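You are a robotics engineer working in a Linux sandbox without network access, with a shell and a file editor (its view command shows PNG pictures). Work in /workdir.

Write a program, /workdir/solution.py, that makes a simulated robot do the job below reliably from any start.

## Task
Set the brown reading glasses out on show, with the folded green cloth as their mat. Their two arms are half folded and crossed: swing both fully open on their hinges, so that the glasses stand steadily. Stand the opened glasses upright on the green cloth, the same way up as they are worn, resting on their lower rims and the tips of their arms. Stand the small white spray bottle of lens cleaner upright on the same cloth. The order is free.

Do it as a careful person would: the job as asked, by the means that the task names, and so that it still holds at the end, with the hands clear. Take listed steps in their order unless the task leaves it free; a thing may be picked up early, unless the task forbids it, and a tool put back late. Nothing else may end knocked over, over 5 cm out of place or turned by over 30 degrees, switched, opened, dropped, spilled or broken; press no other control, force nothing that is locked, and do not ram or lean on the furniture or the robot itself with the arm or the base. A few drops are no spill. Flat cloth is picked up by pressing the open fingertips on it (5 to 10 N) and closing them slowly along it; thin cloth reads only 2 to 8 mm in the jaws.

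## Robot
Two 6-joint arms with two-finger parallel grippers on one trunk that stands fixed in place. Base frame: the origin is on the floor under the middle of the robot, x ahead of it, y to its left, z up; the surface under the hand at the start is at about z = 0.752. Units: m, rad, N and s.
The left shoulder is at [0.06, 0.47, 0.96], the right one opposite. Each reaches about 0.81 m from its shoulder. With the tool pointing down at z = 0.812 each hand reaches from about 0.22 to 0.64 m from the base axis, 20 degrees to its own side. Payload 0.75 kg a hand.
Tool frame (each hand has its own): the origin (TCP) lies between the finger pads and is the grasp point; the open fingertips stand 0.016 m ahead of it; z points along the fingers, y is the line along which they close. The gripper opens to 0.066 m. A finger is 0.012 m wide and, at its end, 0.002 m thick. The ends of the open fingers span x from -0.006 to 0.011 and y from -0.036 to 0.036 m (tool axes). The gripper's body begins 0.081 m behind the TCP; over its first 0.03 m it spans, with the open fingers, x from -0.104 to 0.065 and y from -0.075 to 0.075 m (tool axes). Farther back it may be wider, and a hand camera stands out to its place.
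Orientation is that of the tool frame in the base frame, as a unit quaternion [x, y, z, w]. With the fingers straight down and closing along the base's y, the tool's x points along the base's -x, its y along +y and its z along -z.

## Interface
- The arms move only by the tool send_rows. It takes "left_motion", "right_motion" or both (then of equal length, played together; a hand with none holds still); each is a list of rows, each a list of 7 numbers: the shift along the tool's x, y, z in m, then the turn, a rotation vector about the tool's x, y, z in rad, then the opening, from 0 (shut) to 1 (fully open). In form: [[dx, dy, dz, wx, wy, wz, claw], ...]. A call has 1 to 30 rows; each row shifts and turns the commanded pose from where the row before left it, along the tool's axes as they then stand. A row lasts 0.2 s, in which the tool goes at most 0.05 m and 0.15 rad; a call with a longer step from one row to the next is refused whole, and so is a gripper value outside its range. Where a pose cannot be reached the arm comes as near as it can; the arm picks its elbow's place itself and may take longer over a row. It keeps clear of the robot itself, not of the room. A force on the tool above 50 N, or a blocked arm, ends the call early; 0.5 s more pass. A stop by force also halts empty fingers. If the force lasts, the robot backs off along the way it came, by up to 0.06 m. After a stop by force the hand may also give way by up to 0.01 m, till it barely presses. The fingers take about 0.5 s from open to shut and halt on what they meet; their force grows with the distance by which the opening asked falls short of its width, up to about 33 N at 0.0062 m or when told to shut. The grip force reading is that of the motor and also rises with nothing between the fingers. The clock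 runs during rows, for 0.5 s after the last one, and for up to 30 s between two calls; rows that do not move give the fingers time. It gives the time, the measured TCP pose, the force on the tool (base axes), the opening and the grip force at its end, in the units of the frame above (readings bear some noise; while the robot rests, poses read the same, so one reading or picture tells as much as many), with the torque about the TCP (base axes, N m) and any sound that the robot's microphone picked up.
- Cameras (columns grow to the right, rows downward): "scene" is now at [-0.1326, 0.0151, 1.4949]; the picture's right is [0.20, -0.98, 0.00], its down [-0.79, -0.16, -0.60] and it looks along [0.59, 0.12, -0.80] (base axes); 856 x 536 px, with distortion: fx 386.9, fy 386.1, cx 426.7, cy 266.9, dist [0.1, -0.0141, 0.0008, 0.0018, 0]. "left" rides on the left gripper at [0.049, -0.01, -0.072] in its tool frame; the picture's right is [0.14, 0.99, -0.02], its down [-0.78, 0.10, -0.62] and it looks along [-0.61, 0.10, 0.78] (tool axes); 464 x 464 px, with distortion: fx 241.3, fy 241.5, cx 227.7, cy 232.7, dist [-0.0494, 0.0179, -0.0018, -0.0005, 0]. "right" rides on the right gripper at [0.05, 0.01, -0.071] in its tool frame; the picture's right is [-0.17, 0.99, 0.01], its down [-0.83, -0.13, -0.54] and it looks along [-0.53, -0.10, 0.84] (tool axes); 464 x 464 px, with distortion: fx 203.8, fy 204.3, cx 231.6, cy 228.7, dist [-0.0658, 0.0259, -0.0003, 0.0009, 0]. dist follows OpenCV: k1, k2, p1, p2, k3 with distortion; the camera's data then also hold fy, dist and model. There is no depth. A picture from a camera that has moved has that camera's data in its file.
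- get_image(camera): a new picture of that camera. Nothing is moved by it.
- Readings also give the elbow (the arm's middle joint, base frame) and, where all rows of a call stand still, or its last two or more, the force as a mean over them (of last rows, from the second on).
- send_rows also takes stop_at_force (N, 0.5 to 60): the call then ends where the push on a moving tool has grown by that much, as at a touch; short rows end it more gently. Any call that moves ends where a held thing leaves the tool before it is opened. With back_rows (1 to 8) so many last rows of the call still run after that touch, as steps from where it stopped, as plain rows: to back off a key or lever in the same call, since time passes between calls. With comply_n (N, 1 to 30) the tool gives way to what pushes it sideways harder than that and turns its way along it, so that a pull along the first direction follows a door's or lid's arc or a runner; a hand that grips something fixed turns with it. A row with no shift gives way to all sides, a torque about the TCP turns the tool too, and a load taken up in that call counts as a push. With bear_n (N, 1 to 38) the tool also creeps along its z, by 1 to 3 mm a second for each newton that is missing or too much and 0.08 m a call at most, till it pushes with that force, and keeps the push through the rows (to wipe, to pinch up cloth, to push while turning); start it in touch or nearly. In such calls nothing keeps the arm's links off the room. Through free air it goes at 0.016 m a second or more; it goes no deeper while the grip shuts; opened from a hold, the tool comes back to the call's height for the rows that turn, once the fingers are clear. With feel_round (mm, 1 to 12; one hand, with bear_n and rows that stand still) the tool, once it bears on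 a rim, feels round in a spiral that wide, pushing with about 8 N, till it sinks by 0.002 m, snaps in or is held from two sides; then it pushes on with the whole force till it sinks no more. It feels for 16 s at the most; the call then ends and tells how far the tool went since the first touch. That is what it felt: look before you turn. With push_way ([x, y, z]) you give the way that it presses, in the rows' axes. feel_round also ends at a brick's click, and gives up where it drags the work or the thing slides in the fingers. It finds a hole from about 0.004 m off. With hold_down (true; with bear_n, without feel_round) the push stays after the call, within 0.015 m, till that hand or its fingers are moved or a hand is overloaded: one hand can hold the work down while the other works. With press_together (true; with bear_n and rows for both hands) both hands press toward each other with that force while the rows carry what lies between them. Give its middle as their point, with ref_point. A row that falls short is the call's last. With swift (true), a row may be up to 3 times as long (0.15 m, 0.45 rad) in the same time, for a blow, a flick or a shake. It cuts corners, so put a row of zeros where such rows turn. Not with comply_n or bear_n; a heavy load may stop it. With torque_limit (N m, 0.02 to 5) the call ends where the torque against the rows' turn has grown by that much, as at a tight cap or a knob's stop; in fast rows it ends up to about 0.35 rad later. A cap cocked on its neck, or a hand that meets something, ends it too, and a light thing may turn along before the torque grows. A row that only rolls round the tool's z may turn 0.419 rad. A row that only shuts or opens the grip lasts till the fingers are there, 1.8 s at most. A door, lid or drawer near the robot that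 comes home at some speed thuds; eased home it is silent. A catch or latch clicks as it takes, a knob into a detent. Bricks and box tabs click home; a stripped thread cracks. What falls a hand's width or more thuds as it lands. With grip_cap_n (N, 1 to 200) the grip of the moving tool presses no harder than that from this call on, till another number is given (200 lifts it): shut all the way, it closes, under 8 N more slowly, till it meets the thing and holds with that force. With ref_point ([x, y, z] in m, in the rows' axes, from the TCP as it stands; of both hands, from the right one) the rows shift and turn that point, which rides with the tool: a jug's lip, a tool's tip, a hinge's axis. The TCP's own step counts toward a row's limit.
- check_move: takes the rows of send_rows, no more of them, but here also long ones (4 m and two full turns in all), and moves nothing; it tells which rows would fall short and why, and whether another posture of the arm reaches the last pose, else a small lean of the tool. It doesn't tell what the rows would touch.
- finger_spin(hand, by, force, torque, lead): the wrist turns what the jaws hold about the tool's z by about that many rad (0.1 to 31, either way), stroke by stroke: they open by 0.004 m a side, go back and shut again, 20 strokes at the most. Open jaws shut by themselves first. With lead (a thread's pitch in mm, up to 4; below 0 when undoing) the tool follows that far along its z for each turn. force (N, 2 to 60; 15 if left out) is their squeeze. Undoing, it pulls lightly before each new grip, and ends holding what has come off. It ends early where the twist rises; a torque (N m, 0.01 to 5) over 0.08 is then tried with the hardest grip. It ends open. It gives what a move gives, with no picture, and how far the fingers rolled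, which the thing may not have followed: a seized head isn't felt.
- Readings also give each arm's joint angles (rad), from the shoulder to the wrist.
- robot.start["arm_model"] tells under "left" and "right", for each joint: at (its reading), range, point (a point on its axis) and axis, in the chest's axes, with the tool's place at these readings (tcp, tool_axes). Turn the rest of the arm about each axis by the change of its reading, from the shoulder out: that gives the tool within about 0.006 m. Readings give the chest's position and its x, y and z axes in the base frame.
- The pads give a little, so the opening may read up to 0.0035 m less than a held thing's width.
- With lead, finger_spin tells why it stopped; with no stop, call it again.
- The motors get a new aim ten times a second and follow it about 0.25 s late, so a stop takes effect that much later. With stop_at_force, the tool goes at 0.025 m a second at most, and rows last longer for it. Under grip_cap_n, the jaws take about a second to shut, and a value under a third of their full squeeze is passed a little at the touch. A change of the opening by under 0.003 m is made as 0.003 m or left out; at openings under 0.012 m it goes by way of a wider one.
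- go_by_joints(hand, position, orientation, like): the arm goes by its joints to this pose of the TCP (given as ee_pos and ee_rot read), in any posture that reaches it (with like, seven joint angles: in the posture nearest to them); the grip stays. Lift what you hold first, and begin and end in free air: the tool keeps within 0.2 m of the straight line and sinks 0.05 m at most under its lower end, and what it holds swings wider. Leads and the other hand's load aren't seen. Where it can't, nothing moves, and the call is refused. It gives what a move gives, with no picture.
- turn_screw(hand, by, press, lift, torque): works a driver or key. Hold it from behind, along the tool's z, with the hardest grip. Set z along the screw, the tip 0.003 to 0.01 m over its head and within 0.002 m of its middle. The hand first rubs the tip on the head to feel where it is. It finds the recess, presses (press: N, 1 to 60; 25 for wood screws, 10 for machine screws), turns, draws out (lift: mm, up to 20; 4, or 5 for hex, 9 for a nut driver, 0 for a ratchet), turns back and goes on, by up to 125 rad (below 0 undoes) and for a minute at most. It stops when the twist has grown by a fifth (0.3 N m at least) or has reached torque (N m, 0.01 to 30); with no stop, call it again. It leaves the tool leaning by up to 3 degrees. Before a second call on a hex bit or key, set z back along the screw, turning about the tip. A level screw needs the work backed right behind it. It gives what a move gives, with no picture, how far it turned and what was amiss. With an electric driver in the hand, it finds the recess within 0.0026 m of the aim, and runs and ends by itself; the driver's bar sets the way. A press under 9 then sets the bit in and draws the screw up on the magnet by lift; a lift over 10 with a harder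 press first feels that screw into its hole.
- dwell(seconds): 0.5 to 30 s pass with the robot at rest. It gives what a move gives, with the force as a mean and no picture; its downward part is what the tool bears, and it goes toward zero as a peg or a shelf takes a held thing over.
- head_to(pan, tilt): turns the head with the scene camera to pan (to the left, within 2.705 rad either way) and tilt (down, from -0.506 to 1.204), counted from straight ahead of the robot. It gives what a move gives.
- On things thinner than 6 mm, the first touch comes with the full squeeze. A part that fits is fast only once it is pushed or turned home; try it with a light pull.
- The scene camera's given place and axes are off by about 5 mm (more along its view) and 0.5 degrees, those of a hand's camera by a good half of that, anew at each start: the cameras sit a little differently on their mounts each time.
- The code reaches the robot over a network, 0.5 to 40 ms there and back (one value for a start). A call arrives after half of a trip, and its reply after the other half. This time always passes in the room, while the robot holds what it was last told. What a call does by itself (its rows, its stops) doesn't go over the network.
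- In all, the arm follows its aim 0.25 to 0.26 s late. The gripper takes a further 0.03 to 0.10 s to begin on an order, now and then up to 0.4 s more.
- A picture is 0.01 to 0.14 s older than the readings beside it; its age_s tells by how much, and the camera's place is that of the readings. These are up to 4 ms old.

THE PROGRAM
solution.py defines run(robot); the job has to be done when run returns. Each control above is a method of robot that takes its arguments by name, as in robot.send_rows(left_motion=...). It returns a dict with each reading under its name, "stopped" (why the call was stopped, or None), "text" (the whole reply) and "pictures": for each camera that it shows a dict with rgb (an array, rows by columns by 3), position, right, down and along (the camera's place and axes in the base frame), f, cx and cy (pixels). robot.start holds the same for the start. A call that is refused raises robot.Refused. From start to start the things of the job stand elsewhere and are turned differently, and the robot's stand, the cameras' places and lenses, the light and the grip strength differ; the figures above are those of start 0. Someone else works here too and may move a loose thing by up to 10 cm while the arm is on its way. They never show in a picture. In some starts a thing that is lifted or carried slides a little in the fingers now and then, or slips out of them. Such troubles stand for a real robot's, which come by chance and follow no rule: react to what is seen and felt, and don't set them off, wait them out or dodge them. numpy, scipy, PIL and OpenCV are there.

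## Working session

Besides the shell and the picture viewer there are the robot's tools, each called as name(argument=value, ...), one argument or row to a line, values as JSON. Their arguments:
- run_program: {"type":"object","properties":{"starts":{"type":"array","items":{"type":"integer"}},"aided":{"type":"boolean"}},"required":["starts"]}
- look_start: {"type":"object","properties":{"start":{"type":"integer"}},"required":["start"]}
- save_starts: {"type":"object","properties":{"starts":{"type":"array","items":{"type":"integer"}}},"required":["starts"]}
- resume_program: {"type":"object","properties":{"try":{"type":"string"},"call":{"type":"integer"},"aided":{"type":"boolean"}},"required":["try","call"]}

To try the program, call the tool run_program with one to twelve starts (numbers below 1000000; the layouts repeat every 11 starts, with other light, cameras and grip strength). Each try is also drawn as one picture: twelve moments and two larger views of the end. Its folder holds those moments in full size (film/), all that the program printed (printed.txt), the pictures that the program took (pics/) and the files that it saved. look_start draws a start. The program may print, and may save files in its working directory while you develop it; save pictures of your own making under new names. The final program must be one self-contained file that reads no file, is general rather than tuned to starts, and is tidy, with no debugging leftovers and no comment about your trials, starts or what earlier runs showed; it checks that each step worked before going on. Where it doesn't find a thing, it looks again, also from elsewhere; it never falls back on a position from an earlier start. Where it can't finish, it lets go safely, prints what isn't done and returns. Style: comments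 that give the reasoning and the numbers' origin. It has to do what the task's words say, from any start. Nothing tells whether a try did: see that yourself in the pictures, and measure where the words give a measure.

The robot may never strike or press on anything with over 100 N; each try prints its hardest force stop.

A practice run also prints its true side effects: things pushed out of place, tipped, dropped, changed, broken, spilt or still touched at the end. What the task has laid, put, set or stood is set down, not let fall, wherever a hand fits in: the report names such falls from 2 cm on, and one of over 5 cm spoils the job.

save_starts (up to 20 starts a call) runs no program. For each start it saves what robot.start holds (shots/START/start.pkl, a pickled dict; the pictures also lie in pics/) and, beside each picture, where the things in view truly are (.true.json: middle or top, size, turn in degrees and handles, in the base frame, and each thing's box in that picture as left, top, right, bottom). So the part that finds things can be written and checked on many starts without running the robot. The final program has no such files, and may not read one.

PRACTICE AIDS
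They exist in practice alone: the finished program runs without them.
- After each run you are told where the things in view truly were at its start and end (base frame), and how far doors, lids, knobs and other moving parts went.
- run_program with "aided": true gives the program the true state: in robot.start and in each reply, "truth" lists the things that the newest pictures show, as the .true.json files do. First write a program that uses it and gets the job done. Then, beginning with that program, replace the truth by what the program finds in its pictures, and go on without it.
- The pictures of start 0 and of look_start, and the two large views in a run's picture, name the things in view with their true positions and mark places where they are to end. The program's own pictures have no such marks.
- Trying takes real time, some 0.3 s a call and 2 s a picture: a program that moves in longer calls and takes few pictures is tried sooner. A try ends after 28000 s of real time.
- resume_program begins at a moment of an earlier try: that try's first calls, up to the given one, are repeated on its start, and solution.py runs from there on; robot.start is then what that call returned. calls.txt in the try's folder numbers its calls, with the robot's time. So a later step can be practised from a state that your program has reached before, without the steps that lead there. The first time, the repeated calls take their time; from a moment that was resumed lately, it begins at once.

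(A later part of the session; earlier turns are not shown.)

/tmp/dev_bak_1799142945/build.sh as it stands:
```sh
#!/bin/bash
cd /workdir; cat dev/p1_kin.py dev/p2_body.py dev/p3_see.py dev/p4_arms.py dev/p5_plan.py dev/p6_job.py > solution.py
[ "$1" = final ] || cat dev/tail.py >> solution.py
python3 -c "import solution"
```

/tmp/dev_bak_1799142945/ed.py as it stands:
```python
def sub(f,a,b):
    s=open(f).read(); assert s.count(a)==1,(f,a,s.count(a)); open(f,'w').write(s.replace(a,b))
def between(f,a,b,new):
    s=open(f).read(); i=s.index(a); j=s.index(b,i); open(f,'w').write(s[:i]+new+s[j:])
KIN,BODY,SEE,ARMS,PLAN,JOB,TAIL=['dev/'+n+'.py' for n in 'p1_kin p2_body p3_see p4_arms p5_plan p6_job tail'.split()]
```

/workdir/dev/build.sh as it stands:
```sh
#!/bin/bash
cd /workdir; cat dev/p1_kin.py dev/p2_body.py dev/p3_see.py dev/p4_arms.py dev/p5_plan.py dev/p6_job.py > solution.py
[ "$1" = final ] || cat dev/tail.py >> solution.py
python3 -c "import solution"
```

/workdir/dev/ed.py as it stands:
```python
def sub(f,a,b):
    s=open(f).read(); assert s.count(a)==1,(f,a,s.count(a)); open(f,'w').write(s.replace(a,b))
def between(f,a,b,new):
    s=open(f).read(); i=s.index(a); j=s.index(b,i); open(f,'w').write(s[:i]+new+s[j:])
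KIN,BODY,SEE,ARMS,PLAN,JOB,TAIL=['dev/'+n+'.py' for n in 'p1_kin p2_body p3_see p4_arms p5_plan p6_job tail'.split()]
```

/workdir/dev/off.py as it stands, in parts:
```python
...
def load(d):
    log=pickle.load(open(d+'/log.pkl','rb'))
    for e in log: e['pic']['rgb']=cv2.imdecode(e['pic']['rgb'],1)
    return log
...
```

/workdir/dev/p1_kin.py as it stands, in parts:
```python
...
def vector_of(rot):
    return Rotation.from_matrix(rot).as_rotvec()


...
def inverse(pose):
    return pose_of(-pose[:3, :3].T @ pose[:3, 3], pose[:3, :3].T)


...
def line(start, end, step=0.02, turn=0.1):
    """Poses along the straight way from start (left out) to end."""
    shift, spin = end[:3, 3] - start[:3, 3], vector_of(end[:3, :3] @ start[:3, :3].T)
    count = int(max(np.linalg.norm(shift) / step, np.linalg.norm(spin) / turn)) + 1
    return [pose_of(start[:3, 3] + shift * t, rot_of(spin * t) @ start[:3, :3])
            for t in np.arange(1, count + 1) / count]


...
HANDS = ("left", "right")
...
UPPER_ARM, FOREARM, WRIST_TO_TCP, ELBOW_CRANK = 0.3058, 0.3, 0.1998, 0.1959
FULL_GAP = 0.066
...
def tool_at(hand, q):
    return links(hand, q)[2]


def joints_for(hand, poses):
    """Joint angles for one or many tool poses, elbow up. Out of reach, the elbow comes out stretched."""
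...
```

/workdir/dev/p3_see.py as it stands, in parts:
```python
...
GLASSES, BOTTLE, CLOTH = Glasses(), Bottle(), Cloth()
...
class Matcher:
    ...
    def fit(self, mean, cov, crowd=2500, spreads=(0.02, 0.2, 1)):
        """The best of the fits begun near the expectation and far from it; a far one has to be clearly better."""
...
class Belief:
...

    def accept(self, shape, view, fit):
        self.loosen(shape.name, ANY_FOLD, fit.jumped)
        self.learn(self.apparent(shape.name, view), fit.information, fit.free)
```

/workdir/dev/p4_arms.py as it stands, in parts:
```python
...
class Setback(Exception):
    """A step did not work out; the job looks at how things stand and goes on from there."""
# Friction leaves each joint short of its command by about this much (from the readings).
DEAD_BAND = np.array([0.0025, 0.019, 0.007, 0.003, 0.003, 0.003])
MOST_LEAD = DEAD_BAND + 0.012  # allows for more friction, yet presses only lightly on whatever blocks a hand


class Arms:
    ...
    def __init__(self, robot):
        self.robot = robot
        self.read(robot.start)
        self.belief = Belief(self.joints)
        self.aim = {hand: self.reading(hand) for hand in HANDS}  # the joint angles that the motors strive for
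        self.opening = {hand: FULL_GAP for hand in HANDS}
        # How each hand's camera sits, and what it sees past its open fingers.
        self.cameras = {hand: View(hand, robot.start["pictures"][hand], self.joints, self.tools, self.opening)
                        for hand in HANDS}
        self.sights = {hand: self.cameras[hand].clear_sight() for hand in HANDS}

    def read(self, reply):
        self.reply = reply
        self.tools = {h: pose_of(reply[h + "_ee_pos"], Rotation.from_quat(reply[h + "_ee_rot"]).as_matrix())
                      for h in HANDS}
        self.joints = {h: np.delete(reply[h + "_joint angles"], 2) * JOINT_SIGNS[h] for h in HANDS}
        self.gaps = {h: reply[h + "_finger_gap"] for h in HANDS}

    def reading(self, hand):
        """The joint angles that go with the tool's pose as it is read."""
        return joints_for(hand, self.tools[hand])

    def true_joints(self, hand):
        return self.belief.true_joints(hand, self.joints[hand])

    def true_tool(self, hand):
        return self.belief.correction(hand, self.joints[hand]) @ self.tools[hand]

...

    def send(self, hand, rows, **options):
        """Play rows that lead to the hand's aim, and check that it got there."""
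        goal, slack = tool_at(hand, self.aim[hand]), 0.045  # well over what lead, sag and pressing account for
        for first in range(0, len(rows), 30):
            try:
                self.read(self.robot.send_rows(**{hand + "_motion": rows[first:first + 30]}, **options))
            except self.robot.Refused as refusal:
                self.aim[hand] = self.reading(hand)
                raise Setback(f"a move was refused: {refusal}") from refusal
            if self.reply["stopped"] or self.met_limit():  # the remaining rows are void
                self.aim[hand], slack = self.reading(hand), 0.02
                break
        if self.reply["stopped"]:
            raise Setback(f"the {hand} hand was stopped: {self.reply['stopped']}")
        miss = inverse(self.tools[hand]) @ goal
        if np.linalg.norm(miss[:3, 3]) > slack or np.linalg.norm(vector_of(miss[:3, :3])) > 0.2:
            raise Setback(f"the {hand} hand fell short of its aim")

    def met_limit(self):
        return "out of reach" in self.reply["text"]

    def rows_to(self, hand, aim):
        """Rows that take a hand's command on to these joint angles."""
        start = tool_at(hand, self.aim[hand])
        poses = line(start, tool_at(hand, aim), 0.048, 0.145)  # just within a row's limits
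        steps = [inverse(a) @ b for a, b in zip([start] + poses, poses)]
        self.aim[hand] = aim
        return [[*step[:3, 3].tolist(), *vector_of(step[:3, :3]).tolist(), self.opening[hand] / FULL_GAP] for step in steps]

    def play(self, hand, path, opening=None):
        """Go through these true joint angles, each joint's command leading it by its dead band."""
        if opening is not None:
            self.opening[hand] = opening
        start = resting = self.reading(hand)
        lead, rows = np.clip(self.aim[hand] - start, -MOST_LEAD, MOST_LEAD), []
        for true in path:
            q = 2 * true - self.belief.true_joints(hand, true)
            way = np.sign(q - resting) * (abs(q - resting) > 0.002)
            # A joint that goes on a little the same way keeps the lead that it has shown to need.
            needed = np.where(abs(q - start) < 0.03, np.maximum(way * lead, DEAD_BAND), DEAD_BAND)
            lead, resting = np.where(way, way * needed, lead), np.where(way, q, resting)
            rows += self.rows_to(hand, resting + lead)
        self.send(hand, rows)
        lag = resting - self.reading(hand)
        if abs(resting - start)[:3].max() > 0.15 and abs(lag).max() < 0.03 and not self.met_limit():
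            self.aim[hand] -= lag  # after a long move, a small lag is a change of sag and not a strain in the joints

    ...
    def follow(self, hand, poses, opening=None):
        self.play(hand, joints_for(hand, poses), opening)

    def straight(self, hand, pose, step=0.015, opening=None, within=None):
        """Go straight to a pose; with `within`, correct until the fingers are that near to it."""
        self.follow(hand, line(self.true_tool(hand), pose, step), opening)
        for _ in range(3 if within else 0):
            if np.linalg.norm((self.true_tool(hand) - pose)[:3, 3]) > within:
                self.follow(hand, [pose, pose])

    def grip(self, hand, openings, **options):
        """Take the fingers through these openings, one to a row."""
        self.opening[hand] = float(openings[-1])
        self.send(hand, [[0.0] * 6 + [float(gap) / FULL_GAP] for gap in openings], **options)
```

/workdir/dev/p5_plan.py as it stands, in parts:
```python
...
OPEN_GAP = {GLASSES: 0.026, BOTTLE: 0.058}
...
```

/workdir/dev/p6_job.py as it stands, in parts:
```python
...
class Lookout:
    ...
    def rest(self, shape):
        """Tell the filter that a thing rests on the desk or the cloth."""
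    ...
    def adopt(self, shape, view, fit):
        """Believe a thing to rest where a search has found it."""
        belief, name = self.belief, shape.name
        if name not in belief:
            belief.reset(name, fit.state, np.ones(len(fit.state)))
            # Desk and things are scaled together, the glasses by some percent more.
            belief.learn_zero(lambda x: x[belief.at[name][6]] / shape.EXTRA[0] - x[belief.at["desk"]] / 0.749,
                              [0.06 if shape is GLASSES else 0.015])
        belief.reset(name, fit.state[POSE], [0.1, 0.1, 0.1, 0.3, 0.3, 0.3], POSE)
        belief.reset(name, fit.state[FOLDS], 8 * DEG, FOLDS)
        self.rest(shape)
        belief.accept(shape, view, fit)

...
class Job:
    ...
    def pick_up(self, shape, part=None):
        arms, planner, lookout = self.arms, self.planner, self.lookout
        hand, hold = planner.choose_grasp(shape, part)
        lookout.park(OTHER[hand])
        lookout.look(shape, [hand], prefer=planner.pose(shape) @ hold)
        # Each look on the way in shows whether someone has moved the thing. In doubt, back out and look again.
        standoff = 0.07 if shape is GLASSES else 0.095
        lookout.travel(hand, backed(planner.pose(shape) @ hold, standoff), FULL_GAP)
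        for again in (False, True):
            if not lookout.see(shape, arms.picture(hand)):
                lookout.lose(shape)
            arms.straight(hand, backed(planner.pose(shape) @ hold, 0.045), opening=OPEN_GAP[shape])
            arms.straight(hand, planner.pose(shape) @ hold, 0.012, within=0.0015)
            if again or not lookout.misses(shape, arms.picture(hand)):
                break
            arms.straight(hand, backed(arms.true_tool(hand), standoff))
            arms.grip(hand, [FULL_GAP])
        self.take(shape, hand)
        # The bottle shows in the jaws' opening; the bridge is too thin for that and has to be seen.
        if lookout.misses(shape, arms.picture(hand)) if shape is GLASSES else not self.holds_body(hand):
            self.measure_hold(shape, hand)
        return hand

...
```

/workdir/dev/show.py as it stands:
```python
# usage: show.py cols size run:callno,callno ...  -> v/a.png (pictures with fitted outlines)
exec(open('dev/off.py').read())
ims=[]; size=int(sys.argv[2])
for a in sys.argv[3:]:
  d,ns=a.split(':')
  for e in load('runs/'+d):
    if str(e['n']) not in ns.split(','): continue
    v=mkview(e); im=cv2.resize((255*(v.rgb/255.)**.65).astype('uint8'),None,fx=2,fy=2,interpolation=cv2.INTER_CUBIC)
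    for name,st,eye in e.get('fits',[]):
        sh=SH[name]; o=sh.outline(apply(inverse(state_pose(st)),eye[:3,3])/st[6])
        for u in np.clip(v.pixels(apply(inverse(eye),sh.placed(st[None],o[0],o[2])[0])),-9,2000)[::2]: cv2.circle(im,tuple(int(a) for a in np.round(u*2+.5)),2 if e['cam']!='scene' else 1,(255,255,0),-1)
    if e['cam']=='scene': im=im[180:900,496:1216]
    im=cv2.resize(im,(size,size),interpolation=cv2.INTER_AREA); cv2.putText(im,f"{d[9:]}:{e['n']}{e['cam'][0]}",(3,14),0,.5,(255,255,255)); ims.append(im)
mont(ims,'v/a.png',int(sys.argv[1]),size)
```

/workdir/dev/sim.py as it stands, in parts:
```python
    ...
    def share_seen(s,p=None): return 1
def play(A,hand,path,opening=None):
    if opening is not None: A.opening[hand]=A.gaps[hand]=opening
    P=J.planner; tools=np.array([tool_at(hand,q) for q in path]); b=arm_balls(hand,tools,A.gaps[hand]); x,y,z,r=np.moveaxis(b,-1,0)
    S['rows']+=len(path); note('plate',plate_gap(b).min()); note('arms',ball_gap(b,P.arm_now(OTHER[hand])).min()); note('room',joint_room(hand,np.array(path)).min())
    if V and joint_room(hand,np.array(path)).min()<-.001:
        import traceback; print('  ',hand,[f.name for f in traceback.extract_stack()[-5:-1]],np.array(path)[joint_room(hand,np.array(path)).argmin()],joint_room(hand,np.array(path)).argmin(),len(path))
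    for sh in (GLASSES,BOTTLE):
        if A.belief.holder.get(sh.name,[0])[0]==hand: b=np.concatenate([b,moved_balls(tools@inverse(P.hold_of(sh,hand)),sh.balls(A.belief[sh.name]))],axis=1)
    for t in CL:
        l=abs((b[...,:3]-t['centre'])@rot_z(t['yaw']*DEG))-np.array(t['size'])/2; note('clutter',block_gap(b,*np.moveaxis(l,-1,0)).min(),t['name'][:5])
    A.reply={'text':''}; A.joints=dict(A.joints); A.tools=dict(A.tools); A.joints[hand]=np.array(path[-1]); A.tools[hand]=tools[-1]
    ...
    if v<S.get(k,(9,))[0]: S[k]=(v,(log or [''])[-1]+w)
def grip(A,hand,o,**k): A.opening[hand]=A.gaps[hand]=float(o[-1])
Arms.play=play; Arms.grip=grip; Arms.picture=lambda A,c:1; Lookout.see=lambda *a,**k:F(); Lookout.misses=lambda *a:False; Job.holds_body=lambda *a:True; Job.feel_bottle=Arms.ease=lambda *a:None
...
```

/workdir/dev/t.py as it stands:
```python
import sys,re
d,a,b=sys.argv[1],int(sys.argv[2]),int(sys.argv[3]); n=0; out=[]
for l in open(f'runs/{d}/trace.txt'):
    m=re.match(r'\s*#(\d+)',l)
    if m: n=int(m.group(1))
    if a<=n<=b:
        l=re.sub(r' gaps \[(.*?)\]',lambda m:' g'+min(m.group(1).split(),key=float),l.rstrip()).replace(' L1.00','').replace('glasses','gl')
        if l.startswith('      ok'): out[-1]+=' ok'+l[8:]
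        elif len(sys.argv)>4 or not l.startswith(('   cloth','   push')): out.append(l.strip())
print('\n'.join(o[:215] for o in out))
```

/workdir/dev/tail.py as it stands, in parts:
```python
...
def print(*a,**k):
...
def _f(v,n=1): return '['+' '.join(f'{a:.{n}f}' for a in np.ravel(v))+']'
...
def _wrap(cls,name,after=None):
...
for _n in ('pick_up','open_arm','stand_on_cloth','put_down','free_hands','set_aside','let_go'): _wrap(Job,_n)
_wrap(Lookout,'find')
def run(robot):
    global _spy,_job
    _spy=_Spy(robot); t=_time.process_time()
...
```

```bash
cd /workdir && cat > dev/t39.py <<'E'
import pickle,sys,numpy as np
from scipy.optimize import least_squares
exec(open('dev/p1_kin.py').read())
np.set_printoptions(precision=1,suppress=True,linewidth=200)
rows=[r for r in pickle.load(open('/tmp/rows.pkl','rb')) if tool_at(r[1],r[-2])[2,3]>.83 and r[2]<150 and abs(r[-1][:3]).max()>.1]
mv=np.array([r[-1] for r in rows])
def sag(q,p):
    lever=UPPER_ARM*np.sin(q[1]+ELBOW_CRANK)+FOREARM*np.sin(q[1]+q[2])
    return np.array([0,p[0]+p[1]*lever,p[2],0,p[3],0])
def resid(p):
    out=[]; Ws={}
    for d,h,n,R0,q0,c,r,m in rows:
        if (d,h) not in Ws: Ws[d,h]=tool_at(h,q0-sag(q0,p)+[0,p[4],p[5],0,0,0])@inverse(R0)
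        out.append(joints_for(h,Ws[d,h]@tool_at(h,c))-r+sag(r,p))
    return np.array(out)
w=abs(mv)>.05
f=lambda p:((resid(p)-np.sign(mv)*p[6:])*w).ravel()*1e3
s=least_squares(f,np.zeros(12),loss='soft_l1',f_scale=3,x_scale=1e-3,max_nfev=8); print(s.x*1e3)
for p in (np.zeros(6),s.x,[-.014,.08,.006,0,0,0],[-.012,.07,.005,0,0,0]):
    R=resid(p)*1e3; print(np.array(p[:6])*1e3)
    for j in range(6):
        o=[]
        for sg in (1,-1):
            m=(mv[:,j]*sg>.05); v=R[m,j]; o.append(f'{np.median(v):6.1f} ±{(np.percentile(v,84)-np.percentile(v,16))/2:4.1f} [{np.percentile(v,2):5.1f} {np.percentile(v,98):5.1f}]')
        print(' ',j,*o)
E
python3 dev/t39.py
```

```text
[-4.3 55.5  6.5 -0.3  4.1  1.2  2.6 17.3  8.4  3.   4.   2.9]
[0. 0. 0. 0. 0. 0.]
  0    0.9 ±11.4 [-32.9   8.1]   -2.3 ± 5.4 [-24.5  19.0]
  1   11.1 ± 6.1 [-10.2  25.9]  -16.7 ±10.7 [-42.8  16.1]
  2    4.9 ± 5.6 [ -7.4  17.9]  -10.0 ± 7.4 [-28.0   7.8]
  3    3.7 ±14.2 [-22.1  41.1]   -0.2 ±12.6 [-23.6  30.2]
  4    4.0 ± 4.3 [ -6.9  12.9]   -5.5 ± 5.0 [-17.5   7.1]
  5    0.4 ±12.2 [-28.2  20.9]   -1.7 ±10.1 [-28.2  18.3]
[-4.3 55.5  6.5 -0.3  4.1  1.2]
  0    2.6 ± 2.5 [ -4.4   9.1]   -2.7 ± 2.8 [-10.2   4.4]
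  1   17.5 ± 4.5 [  9.5  31.9]  -16.5 ± 6.3 [-29.2  17.2]
  2    8.3 ± 4.3 [ -3.3  18.5]   -8.7 ± 5.6 [-34.3   6.7]
  3    2.4 ± 5.4 [-10.0  13.3]   -3.1 ± 5.4 [-19.3   8.3]
  4    3.9 ± 4.1 [ -5.7  12.7]   -3.9 ± 4.2 [-13.4   4.5]
  5    3.5 ± 5.6 [-10.3  17.6]   -2.6 ± 5.5 [-14.6   9.5]
[-14.  80.   6.   0.   0.   0.]
  0    3.8 ± 4.4 [ -2.7  16.1]   -2.9 ± 3.7 [-12.9   6.3]
  1   15.6 ± 6.0 [  3.7  30.4]  -22.7 ± 5.1 [-32.8  12.1]
  2    7.5 ± 4.2 [ -4.5  16.8]   -9.5 ± 5.8 [-35.8   4.3]
  3    2.3 ± 7.5 [-12.1  14.7]   -5.2 ± 7.2 [-22.4   7.5]
  4    4.2 ± 4.3 [ -5.9  13.2]   -3.6 ± 4.4 [-13.0   6.2]
  5    5.2 ± 6.8 [ -9.1  19.1]   -2.7 ± 6.3 [-15.7  10.7]
[-12.  70.   5.   0.   0.   0.]
  0    3.5 ± 3.3 [ -2.7  12.4]   -2.9 ± 3.2 [-11.3   5.0]
  1   14.3 ± 5.0 [  4.5  28.7]  -21.9 ± 5.1 [-32.6  12.5]
  2    6.9 ± 4.2 [ -4.7  17.1]  -10.1 ± 5.6 [-35.7   5.6]
  3    2.5 ± 6.0 [-10.7  13.4]   -4.1 ± 5.8 [-20.4   7.6]
  4    4.1 ± 4.2 [ -5.7  12.8]   -3.8 ± 4.4 [-12.9   5.1]
  5    4.4 ± 6.0 [ -9.5  18.0]   -2.8 ± 5.6 [-15.3   9.7]
```

```bash
cd /workdir && cp -r dev /tmp/dev_backup_a && python3 - <<'E'
exec(open('dev/ed.py').read())
sub(ARMS,'''DEAD_BAND = np.array([0.0025, 0.019, 0.007, 0.003, 0.003, 0.003])
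MOST_LEAD = DEAD_BAND + 0.012  # allows for more friction, yet presses only lightly on whatever blocks a hand
''','''DEAD_BAND = np.array([0.0025, 0.018, 0.008, 0.003, 0.0035, 0.003])
MOST_LEAD = DEAD_BAND + 0.012  # allows for more friction, yet presses only lightly on whatever blocks a hand


def against_sag(q):
    """The command for an arm to rest at q: gravity pulls shoulder and elbow past theirs (fitted to the readings)."""
    lever = UPPER_ARM * np.sin(q[1] + ELBOW_CRANK) + FOREARM * np.sin(q[1] + q[2])
    return q - [0, 0.055 * lever - 0.008, 0.0055, 0, 0, 0]
''')
sub(ARMS,'''        self.aim = {hand: self.reading(hand) for hand in HANDS}  # the joint angles that the motors strive for
''','''        self.aim, self.command = {}, {}  # the joint angles that each arm strives for, and those it is told
        for hand in HANDS:
            self.start_afresh(hand)
''')
sub(ARMS,'''    def true_joints(self, hand):
''','''    def start_afresh(self, hand):
        self.aim[hand] = self.reading(hand)
        self.command[hand] = against_sag(self.aim[hand])

    def true_joints(self, hand):
''')
between(ARMS,'    def send(self','    def met_limit','''    def send(self, hand, rows, **options):
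        """Play rows that lead to the hand's aim, and check that it got there."""
        goal, slack = tool_at(hand, self.aim[hand]), 0.045  # well over what lead, sag and pressing account for
        for first in range(0, len(rows), 30):
            self.call(hand, rows[first:first + 30], **options)
            if self.met_limit():  # the remaining rows are void
                slack = 0.02
                break
        miss = inverse(self.tools[hand]) @ goal
        if np.linalg.norm(miss[:3, 3]) > slack or np.linalg.norm(vector_of(miss[:3, :3])) > 0.2:
            self.give_up(hand)

    def call(self, hand, rows, **options):
        try:
            self.read(self.robot.send_rows(**{hand + "_motion": rows}, **options))
        except self.robot.Refused as refusal:
            self.start_afresh(hand)
            raise Setback(f"a move was refused: {refusal}") from refusal
        if self.reply["stopped"] or self.met_limit():
            self.start_afresh(hand)
        if self.reply["stopped"]:
            raise Setback(f"the {hand} hand was stopped: {self.reply['stopped']}")

    def give_up(self, hand):
        """Stop pressing against whatever keeps a hand from its aim."""
        self.call(hand, self.rows_to(hand, self.reading(hand))[:30])
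        raise Setback(f"the {hand} hand fell short of its aim")

''')
between(ARMS,'    def rows_to','    def play','''    def rows_to(self, hand, aim):
        """Rows that take a hand's aim on to these joint angles."""
        command = self.command[hand] + against_sag(aim) - against_sag(self.aim[hand])
        start = tool_at(hand, self.command[hand])
        poses = line(start, tool_at(hand, command), 0.048, 0.145)  # just within a row's limits
        steps = [inverse(a) @ b for a, b in zip([start] + poses, poses)]
        self.aim[hand], self.command[hand] = aim, command
        return [[*step[:3, 3].tolist(), *vector_of(step[:3, :3]).tolist(), self.opening[hand] / FULL_GAP] for step in steps]

''')
sub(ARMS,'''abs(lag).max() < 0.03 and not self.met_limit():
            self.aim[hand] -= lag ''','''abs(lag)[:3].max() < 0.04 and not self.met_limit():
            self.aim[hand] -= lag ''')
between(ARMS,'    def straight','    def grip','''    def straight(self, hand, pose, step=0.015, opening=None, within=None):
        """Go straight to a pose; with `within`, correct until the fingers are that near to it."""
        def miss():
            return np.linalg.norm((self.true_tool(hand) - pose)[:3, 3])

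        self.follow(hand, line(self.true_tool(hand), pose, step), opening)
        for _ in range(3):
            if within and miss() > within:
                self.follow(hand, [pose, pose])
        if within and miss() > within + 0.01:
            self.give_up(hand)

''')
sub(JOB,'''0.045), opening=OPEN_GAP[shape])''','''0.045), opening=OPEN_GAP[shape], within=0.005)''')
sub(TAIL,"_wrap(Lookout,'find')","""_wrap(Lookout,'find')
_wrap(Arms,'straight',lambda s,a,r: print('  miss',_spy.n,_f((s.true_tool(a[0])-a[1])[:3,3]*1e3),file=_spy.calls))
_wrap(Lookout,'travel',lambda s,a,r: print('  trav',_spy.n,_f((s.arms.true_tool(a[0])-a[1])[:3,3]*1e3),file=_spy.calls))""")
E
grep -n "aim" dev/sim.py dev/off.py | head; dev/build.sh && python3 dev/sim.py 400 404 2>&1 | tail -5; python3 dev/t.py 045_start404 1 24; python3 dev/show.py 3 460 045_start404:5,7,13 045_start459:6,8,14
```

```text
#1 t=0 find cloth
#5 search cloth scene ['0.73/0.60@[0.25 -0.77]', '0.73/0.59@[0.25 -0.77]', '0.73/0.60@[0.25 -0.77]'] ok [265 -790 730 24 -0 0 98] err [4.7 -36.0 -27.7 89.3 -0.1 0.0 -2.5]
#7 r:cloth sup 0.56 seen 1.00 sur 3.9 [0.56] g66.0
#7 r:cloth sup 0.69 seen 1.00 sur 4.1 [0.69] g66.0
#7 r:cloth sup 0.58 seen 1.00 sur 4.1 [0.58] g66.0
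#7 r:cloth sup 0.53 seen 1.00 sur 4.6 [0.53] g66.0
#7 r:cloth sup 0.69 seen 1.00 sur 4.1 [0.69] g66.0 ok [251 -754 759 116 0 1 100] err [-9.3 -0.9 1.1 1.0 0.2 0.6 -0.5]
#7 t=17 find gl
#10 search gl scene ['0.75/0.41@[0.09 -1.01]', '0.36/0.26@[-0.04 -0.99]', '0.36/0.25@[-0.04 -1.00]'] ok [89 -1016 759 114 -0 0 122 36 39] err [-7.8 3.6 -0.7 -1.5 -0.1 -0.1 0.1 2.5 -1.3] fold [33.5 40.0]
#13 r:gl sup 0.68 seen 1.00 sur 2.8 [0.62 0.60 0.77] g66.0 ok [92 -1019 758 116 -0 -0 121 33 39] err [-4.3 1.3 -1.5 0.7 -0.3 -0.4 -1.3 -0.4 -0.6] fold [33.5 40.0]
#13 t=32 find bottle
#17 search bottle scene ['0.96/0.78@[0.24 -0.97]', '0.95/0.77@[0.23 -0.97]', '0.95/0.77@[0.24 -0.97]'] ok [236 -974 760 116 0 0 102] err [-2.6 1.3 1.1 0.0 0.0 0.0 2.2]
#19 r:bottle sup 0.68 seen 1.00 sur 1.6 [0.58 0.75 0.57] g66.0 ok [238 -978 758 117 -0 0 101] err [-0.8 -3.0 -1.3 0.0 0.3 0.0 1.4]
#19 t=47 pick_up gl 1
grasp right z [-0.72 0.00 -0.69] x [-0.69 0.00 0.72]
#22 r:gl sup 0.76 seen 1.00 sur 2.1 [0.73 0.72 0.75] g66.0 ok [93 -1020 759 116 -0 -0 122 33 40] err [-3.8 -0.4 -0.5 0.1 -0.5 -0.3 -0.1 -0.1 -0.0] fold [33.5 40.0]
#24 r:gl sup 0.72 seen 0.96 sur 2.6 [0.71 0.56 0.78] g66.0 ok [92 -1022 759 116 -1 -0 124 33 40] err [-4.5 -1.8 -0.7 0.4 -0.5 -0.3 1.6 -0.1 -0.1] fold [33.5 40.0]
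```

View /workdir/v/a.png

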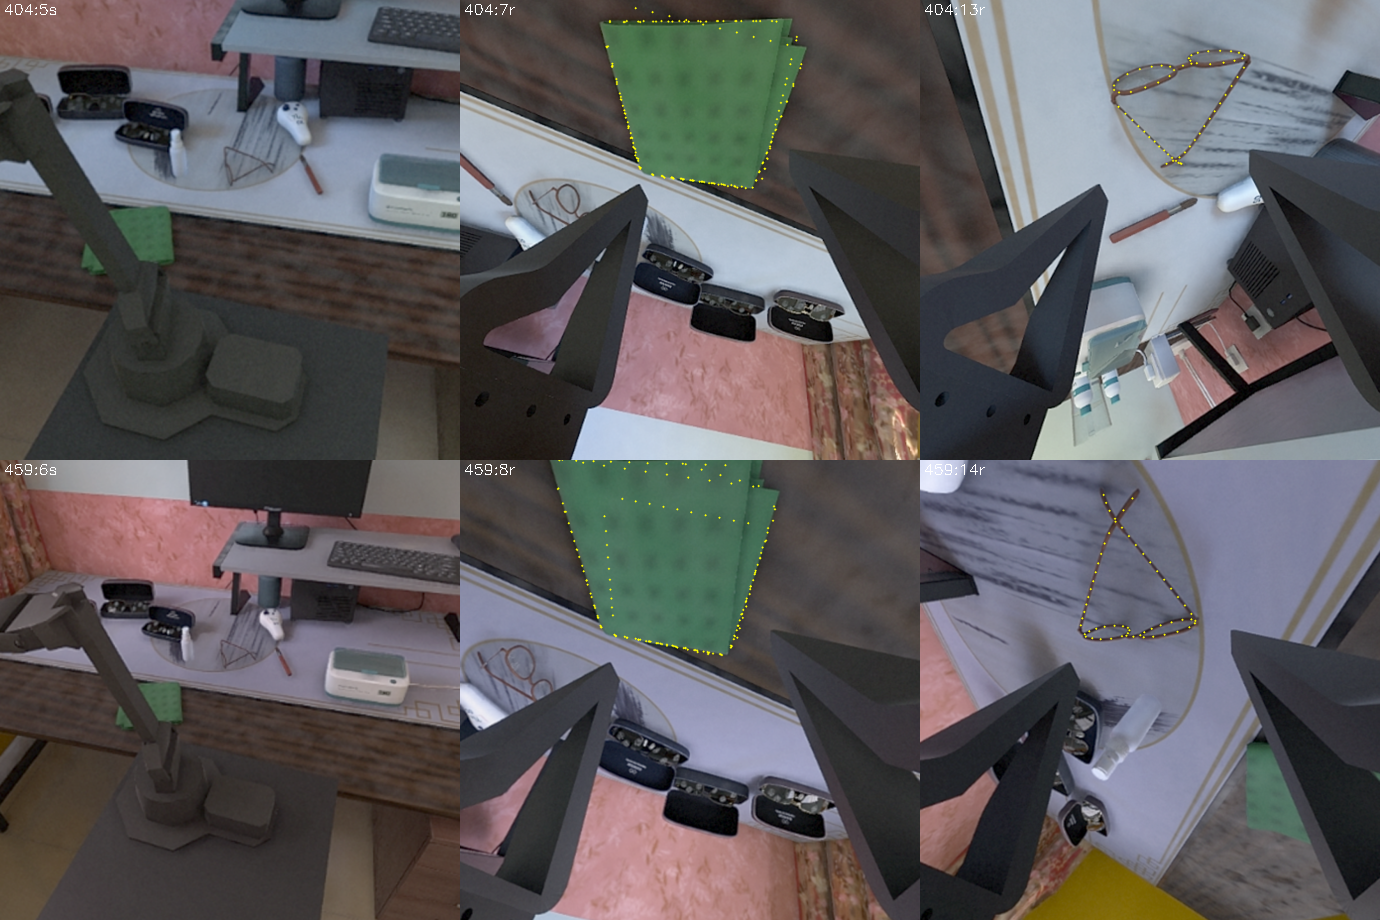

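```bash
cd /workdir && python3 - <<'E'
exec(open('dev/ed.py').read())
sub(SEE,'''    def accept(self, shape, view, fit):''','''    def accept(self, shape, view, fit, weight=1.0):''')
sub(SEE,'''view), fit.information, fit.free)''','''view), weight * fit.information, weight * fit.free)''')
sub(JOB,'''        self.rest(shape)
        belief.accept(shape, view, fit)''','''        self.rest(shape)
        belief.accept(shape, view, fit, 0.1 if shape is CLOTH else 1)  # a search may mistake the cloth's sides''')
E
dev/build.sh; timeout 500 python3 dev/sim.py 400 404 2>&1 | tail -5; head -c 600 dev/sim.py
```

```text
# kinematic dry run of the job on saved starts: sim.py [v] [rSEED] starts... (or half index h0/h1)
exec(open('dev/off.py').read()); np.set_printoptions(precision=2); import builtins
args=sys.argv[1:]; V='v' in args; seed=[int(a[1:]) for a in args if a[0]=='r']
N=[int(a) for a in args if a.isdigit()]
if not N:
    seen=set()
    for n in SHOTS:
        k=tuple((true_state(shot(n)[1],'cloth')[:2]*50).round())
        if k not in seen and all(w in shot(n)[1] for w in('spray bottle','reading glasses','reading glasses left temple','reading glasses right temple')): seen.add(k); N.append(n)
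    N=N[i
```

run_program(
  starts=[404,459,426,332,333,334],
  aided=true,
)

```text
start 404: the program ran to its end; ended at 256 s after 121 calls; force stops 0; side effects: none; picture: runs/047_start404/film.png
truly, at the start (base frame, m): reading glasses left temple middle [0.066, -1.015, 0.779], turned to 33.5 degrees (shut 84.0, open 0.0); reading glasses right temple middle [0.083, -1.039, 0.78], turned to 40.0 degrees (shut 88.0, open 0.0); reading glasses middle [0.134, -1.002, 0.78], turned 116.0 degrees; folded cleaning cloth middle [0.26, -0.753, 0.768]; spray bottle middle [0.239, -0.975, 0.801], turned 148.0 degrees
truly, at the end (base frame, m): reading glasses left temple middle [0.212, -0.798, 0.794], turned to 0.2 degrees (shut 84.0, open 0.0); reading glasses right temple middle [0.318, -0.744, 0.793], turned to 0.0 degrees (shut 88.0, open 0.0); reading glasses middle [0.228, -0.699, 0.792], turned -153.0 degrees; folded cleaning cloth middle [0.26, -0.754, 0.767]; spray bottle middle [0.258, -0.755, 0.812], turned 116.0 degrees
truly, parts that move: reading glasses left temple turns from 84 (shut) to 0 (open) degrees: 33.5 at the start, -0 to 33.5 on the way, 0.2 at the end; reading glasses right temple turns from 88 (shut) to 0 (open) degrees: 40 at the start, -0 to 44.7 on the way, 0 at the end; blue glasses case lid turns from 0 (shut) to 100 (open) degrees: 100 at the start, 100 to 100 on the way, 100 at the end; cleaner lid turns from 0 (shut) to 98 (open) degrees: -0 at the start, -0 to -0 on the way, -0 at the end; black glasses case lid turns from 0 (shut) to 90 (open) degrees: 90 at the start, 90 to 90 on the way, 90 at the end; thumb stick turns from 0 (shut) to 20 (open) degrees: 0 at the start, 0 to 0 on the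 way, 0 at the end; cleaner start button slides from 0 (shut) to 2 (open) mm: -0 at the start, -0 to -0 on the way, -0 at the end; spray button slides from 0 (shut) to 4 (open) mm: -0 at the start, -0 to -0 on the way, -0 at the end
Done.
TRUE feet [13 11 12 12] z 16 tilt [0 2] fold [0.2 0.0] bottle tilt 1 in 68
cpu 36 desk 0.7575 [-0.9 -0.2 0.2 2.9 -0.7 -1.1] [-1.0 0.6 -1.0 3.1 1.1 0.3]

start 459: the program ran to its end; ended at 286 s after 131 calls; force stops 0; side effects: none; picture: runs/047_start459/film.png
truly, at the start (base frame, m): reading glasses left temple middle [0.066, -1.015, 0.779], turned to 33.9 degrees (shut 84.0, open 0.0); reading glasses right temple middle [0.083, -1.038, 0.78], turned to 40.5 degrees (shut 88.0, open 0.0); reading glasses middle [0.134, -1.002, 0.78], turned 116.0 degrees; folded cleaning cloth middle [0.26, -0.753, 0.768]
truly, at the end (base frame, m): reading glasses left temple middle [0.206, -0.804, 0.793], turned to 0.0 degrees (shut 84.0, open 0.0); reading glasses right temple middle [0.314, -0.753, 0.793], turned to 0.0 degrees (shut 88.0, open 0.0); reading glasses middle [0.226, -0.706, 0.792], turned -155.0 degrees; folded cleaning cloth middle [0.26, -0.754, 0.767]; spray bottle middle [0.256, -0.763, 0.812], turned 129.0 degrees
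truly, parts that move: reading glasses left temple turns from 84 (shut) to 0 (open) degrees: 33.9 at the start, -0 to 33.9 on the way, 0 at the end; reading glasses right temple turns from 88 (shut) to 0 (open) degrees: 40.5 at the start, -0 to 41 on the way, 0 at the end; blue glasses case lid turns from 0 (shut) to 100 (open) degrees: 100 at the start, 100 to 100 on the way, 100 at the end; cleaner lid turns from 0 (shut) to 98 (open) degrees: -0 at the start, -0 to -0 on the way, -0 at the end; thumb stick turns from 0 (shut) to 20 (open) degrees: 0 at the start, 0 to 0 on the way, 0 at the end; lower controller button slides from 0 (shut) to 2 (open) mm: -0 at the start, -0 to -0 on the way, -0 at the end; upper controller button slides from 0 (shut) to 2 (open) mm: -0 at the start, -0 to -0 on the way, -0 at the end; black glasses case lid turns from 0 (shut) to 90 (open) degrees: 90 at the start, 90 to 90 on the way, 90 at the end
Done.
TRUE feet [14 15 9 10] z 15 tilt [-0 1] fold [0.0 0.0] bottle tilt 1 in 72
cpu 36 desk 0.7608 [-1.1 0.2 -0.2 2.4 -0.8 -1.4] [-1.3 0.5 -0.6 3.1 1.1 0.5]

start 426: the program ran to its end; ended at 409 s after 177 calls; force stops 0; side effects: none; picture: runs/047_start426/film.png
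truly, at the start (base frame, m): reading glasses left temple middle [0.067, -1.014, 0.779], turned to 33.7 degrees (shut 84.0, open 0.0); reading glasses right temple middle [0.083, -1.038, 0.78], turned to 40.0 degrees (shut 88.0, open 0.0); reading glasses middle [0.135, -1.001, 0.78], turned 115.0 degrees; folded cleaning cloth middle [0.26, -0.753, 0.768]; spray bottle middle [0.239, -0.975, 0.801], turned 148.0 degrees; spray cap middle [0.239, -0.975, 0.858], turned 148.0 degrees; spray pump middle [0.239, -0.975, 0.809], turned 148.0 degrees; grey sunglasses middle [0.353, -1.077, 0.776], turned 174.0 degrees; blue glasses case middle [0.355, -1.07, 0.77], turned 176.0 degrees; lens brush middle [-0.041, -1.04, 0.766], turned -61.0 degrees; blue glasses case lid middle [0.351, -1.123, 0.807], turned to 100.0 degrees (shut 0.0, open 100.0)
truly, at the end (base frame, m): reading glasses left temple middle [0.21, -0.802, 0.794], turned to 2.1 degrees (shut 84.0, open 0.0); reading glasses middle [0.228, -0.705, 0.791], turned -156.0 degrees; folded cleaning cloth middle [0.26, -0.754, 0.767]; spray bottle middle [0.259, -0.765, 0.812], turned 146.0 degrees
truly, parts that move: reading glasses left temple turns from 84 (shut) to 0 (open) degrees: 33.7 at the start, -0 to 33.8 on the way, 2.1 at the end; reading glasses right temple turns from 88 (shut) to 0 (open) degrees: 40 at the start, -0 to 40.2 on the way, -0 at the end; blue glasses case lid turns from 0 (shut) to 100 (open) degrees: 100 at the start, 100 to 100 on the way, 100 at the end; cleaner lid turns from 0 (shut) to 98 (open) degrees: -0 at the start, -0 to -0 on the way, -0 at the end; spray button slides from 0 (shut) to 4 (open) mm: -0 at the start, -0 to -0 on the way, -0 at the end; grey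 sunglasses left temple turns from 84 (shut) to 0 (open) degrees: 83.5 at the start, 83.5 to 83.5 on the way, 83.5 at the end; thumb stick turns from 0 (shut) to 20 (open) degrees: 0 at the start, 0 to 0 on the way, 0 at the end; lower controller button slides from 0 (shut) to 2 (open) mm: -0 at the start, -0 to -0 on the way, -0 at the end
@74 Setback: the glasses: not where expected
Done.
TRUE feet [15 16 9 9] z 15 tilt [-1 2] fold [2.1 -0.0] bottle tilt 1 in 68
cpu 78 desk 0.7593 [-1.2 -0.1 0.1 2.6 -1.1 -2.3] [-1.3 0.5 -0.5 3.2 1.1 0.2]

start 332: the program ran to its end; ended at 1689 s after 755 calls; force stops 0; side effects: folded cloth was pushed out of place; picture: runs/047_start332/film.png
truly, at the start (base frame, m): reading glasses left temple middle [0.474, -0.132, 0.704], turned to 35.4 degrees (shut 84.0, open 0.0); reading glasses right temple middle [0.502, -0.128, 0.705], turned to 41.4 degrees (shut 88.0, open 0.0); reading glasses middle [0.494, -0.064, 0.705], turned 178.0 degrees; folded cleaning cloth middle [0.292, 0.019, 0.691]; spray bottle middle [0.53, 0.073, 0.722], turned -113.0 degrees; lens brush middle [0.491, -0.211, 0.689], turned 16.0 degrees; cleaner lid middle [0.498, -0.426, 0.768], turned to -0.0 degrees (shut 0.0, open 98.0); ultrasonic cleaner middle [0.488, -0.425, 0.722], turned -93.0 degrees; spray cap middle [0.53, 0.073, 0.774], turned -113.0 degrees; cleaner start button middle [0.438, -0.478, 0.76], slid to -0.0 (shut 0.0, open 0.001); upper controller button middle [0.662, -0.243, 0.728], slid to -0.0 (shut 0.0, open 0.001); spray pump middle [0.53, 0.073, 0.729], turned -113.0 degrees; game controller middle [0.64, -0.204, 0.706], turned -134.0 degrees; thumb stick middle [0.678, -0.22, 0.732], turned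 to 0.0 degrees (shut 0.0, open 20.0); keyboard middle [0.66, -0.498, 0.949], turned -91.0 degrees; computer power button middle [0.784, -0.382, 0.818], slid to -0.0 (shut 0.0, open 0.001)
truly, at the end (base frame, m): reading glasses left temple middle [0.373, -0.007, 0.709], turned to 0.0 degrees (shut 84.0, open 0.0); reading glasses right temple middle [0.345, 0.109, 0.707], turned to 4.5 degrees (shut 88.0, open 0.0); reading glasses middle [0.276, 0.035, 0.717], turned -76.0 degrees; folded cleaning cloth middle [0.308, 0.068, 0.69]; spray bottle middle [0.488, -0.055, 0.722], turned 56.0 degrees; cleaner start button middle [0.438, -0.478, 0.76], slid to -0.0 (shut 0.0, open 0.001); keyboard middle [0.66, -0.498, 0.949], turned -91.0 degrees; cleaner lid middle [0.498, -0.426, 0.768], turned to -0.0 degrees (shut 0.0, open 98.0); refill cap middle [0.437, -0.639, 0.779], turned -49.0 degrees; ultrasonic cleaner middle [0.488, -0.425, 0.722], turned -93.0 degrees; monitor power button middle [0.761, -0.342, 1.029], slid to -0.0 (shut 0.0, open 0.001)
truly, parts that move: reading glasses left temple turns from 84 (shut) to 0 (open) degrees: 35.4 at the start, -0 to 35.5 on the way, 0 at the end; reading glasses right temple turns from 88 (shut) to 0 (open) degrees: 41.4 at the start, -0.1 to 42.5 on the way, 4.5 at the end; cleaner lid turns from 0 (shut) to 98 (open) degrees: -0 at the start, -0 to -0 on the way, -0 at the end; cleaner start button slides from 0 (shut) to 1 (open) mm: -0 at the start, -0 to -0 on the way, -0 at the end; upper controller button slides from 0 (shut) to 1 (open) mm: -0 at the start, -0 to -0 on the way, -0 at the end; thumb stick turns from 0 (shut) to 20 (open) degrees: 0 at the start, 0 to 0 on the way, 0 at the end; computer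 power button slides from 0 (shut) to 1 (open) mm: -0 at the start, -0 to -0 on the way, -0 at the end; monitor power button slides from 0 (shut) to 1 (open) mm: -0 at the start, -0 to -0 on the way, -0 at the end
@98 Setback: the cloth: not where expected
@197 Setback: the bottle: not where expected
#215 !! ['stopped in row 1 (left hand): the held thing left the tool; the commanded pose is now the measured one']
@215 Setback: the left hand was stopped: stopped in row 1 (left hand): the held thing left the tool; the commanded pose is now the measured one
@267 Setback: the bottle: not where expected
@287 Setback: the bottle: not where expected
Not done: the glasses could not be found
TRUE feet [15 27 -19 -24] z 11 tilt [-1 -5] fold [0.0 4.5] bottle tilt 0 in -96
cpu 365 desk 0.6897 [-0.7 -0.5 -0.2 2.1 0.3 5.0] [0.1 -0.8 -0.0 -0.4 0.6 -1.2]

start 333: the program ran to its end; ended at 228 s after 117 calls; force stops 0; side effects: none; picture: runs/047_start333/film.png
truly, at the start (base frame, m): reading glasses left temple middle [0.499, -0.178, 0.766], turned to 34.5 degrees (shut 84.0, open 0.0); reading glasses right temple middle [0.501, -0.207, 0.767], turned to 41.3 degrees (shut 88.0, open 0.0); reading glasses middle [0.568, -0.207, 0.767], turned 81.0 degrees; folded cleaning cloth middle [0.296, 0.078, 0.753]; spray bottle middle [0.518, -0.028, 0.786], turned -103.0 degrees; spray cap middle [0.518, -0.028, 0.843], turned -103.0 degrees; spray pump middle [0.518, -0.028, 0.794], turned -103.0 degrees; cleaner lid middle [0.557, -0.569, 0.837], turned to -0.0 degrees (shut 0.0, open 98.0); lens brush middle [0.567, -0.378, 0.752], turned -56.0 degrees; ultrasonic cleaner middle [0.546, -0.569, 0.786], turned -87.0 degrees; cleaner start button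 middle [0.498, -0.632, 0.827], slid to -0.0 (shut 0.0, open 0.002); lower controller button middle [0.678, -0.316, 0.791], slid to -0.0 (shut 0.0, open 0.002); upper controller button middle [0.685, -0.331, 0.793], slid to -0.0 (shut 0.0, open 0.002); game controller middle [0.653, -0.296, 0.769], turned -122.0 degrees; thumb stick middle [0.697, -0.303, 0.797], turned to 0.0 degrees (shut 0.0, open 20.0); grey sunglasses middle [0.651, 0.061, 0.761], turned -97.0 degrees
truly, at the end (base frame, m): reading glasses left temple middle [0.294, 0.143, 0.781], turned to 0.0 degrees (shut 84.0, open 0.0); reading glasses right temple middle [0.238, 0.025, 0.779], turned to -0.0 degrees (shut 88.0, open 0.0); reading glasses middle [0.346, 0.045, 0.78], turned 64.0 degrees; folded cleaning cloth middle [0.296, 0.078, 0.752]; spray bottle middle [0.294, 0.08, 0.797], turned -150.0 degrees; cleaner lid middle [0.557, -0.569, 0.837], turned to -0.0 degrees (shut 0.0, open 98.0); cleaner start button middle [0.498, -0.632, 0.827], slid to -0.0 (shut 0.0, open 0.002); ultrasonic cleaner middle [0.546, -0.569, 0.786], turned -87.0 degrees; lens brush middle [0.567, -0.378, 0.752], turned -56.0 degrees
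truly, parts that move: reading glasses left temple turns from 84 (shut) to 0 (open) degrees: 34.5 at the start, -0 to 34.9 on the way, 0 at the end; reading glasses right temple turns from 88 (shut) to 0 (open) degrees: 41.3 at the start, -0 to 44.1 on the way, -0 at the end; cleaner lid turns from 0 (shut) to 98 (open) degrees: -0 at the start, -0 to -0 on the way, -0 at the end; cleaner start button slides from 0 (shut) to 2 (open) mm: -0 at the start, -0 to -0 on the way, -0 at the end; lower controller button slides from 0 (shut) to 2 (open) mm: -0 at the start, -0 to -0 on the way, -0 at the end; upper controller button slides from 0 (shut) to 2 (open) mm: -0 at the start, -0 to -0 on the way, -0 at the end; thumb stick turns from 0 (shut) to 20 (open) degrees: 0 at the start, 0 to 0 on the way, 0 at the end; blue glasses case lid turns from 0 (shut) to 100 (open) degrees: 100 at the start, 100 to 100 on the way, 100 at the end
Done.
TRUE feet [2 4 0 3] z 16 tilt [-1 -0] fold [0.0 -0.0] bottle tilt 1 in 68
cpu 27 desk 0.7453 [-0.8 0.7 -0.8 4.2 2.2 0.1] [-1.1 -0.2 0.2 4.2 -0.1 -0.1]

start 334: the simulator could not run this start; take another
```

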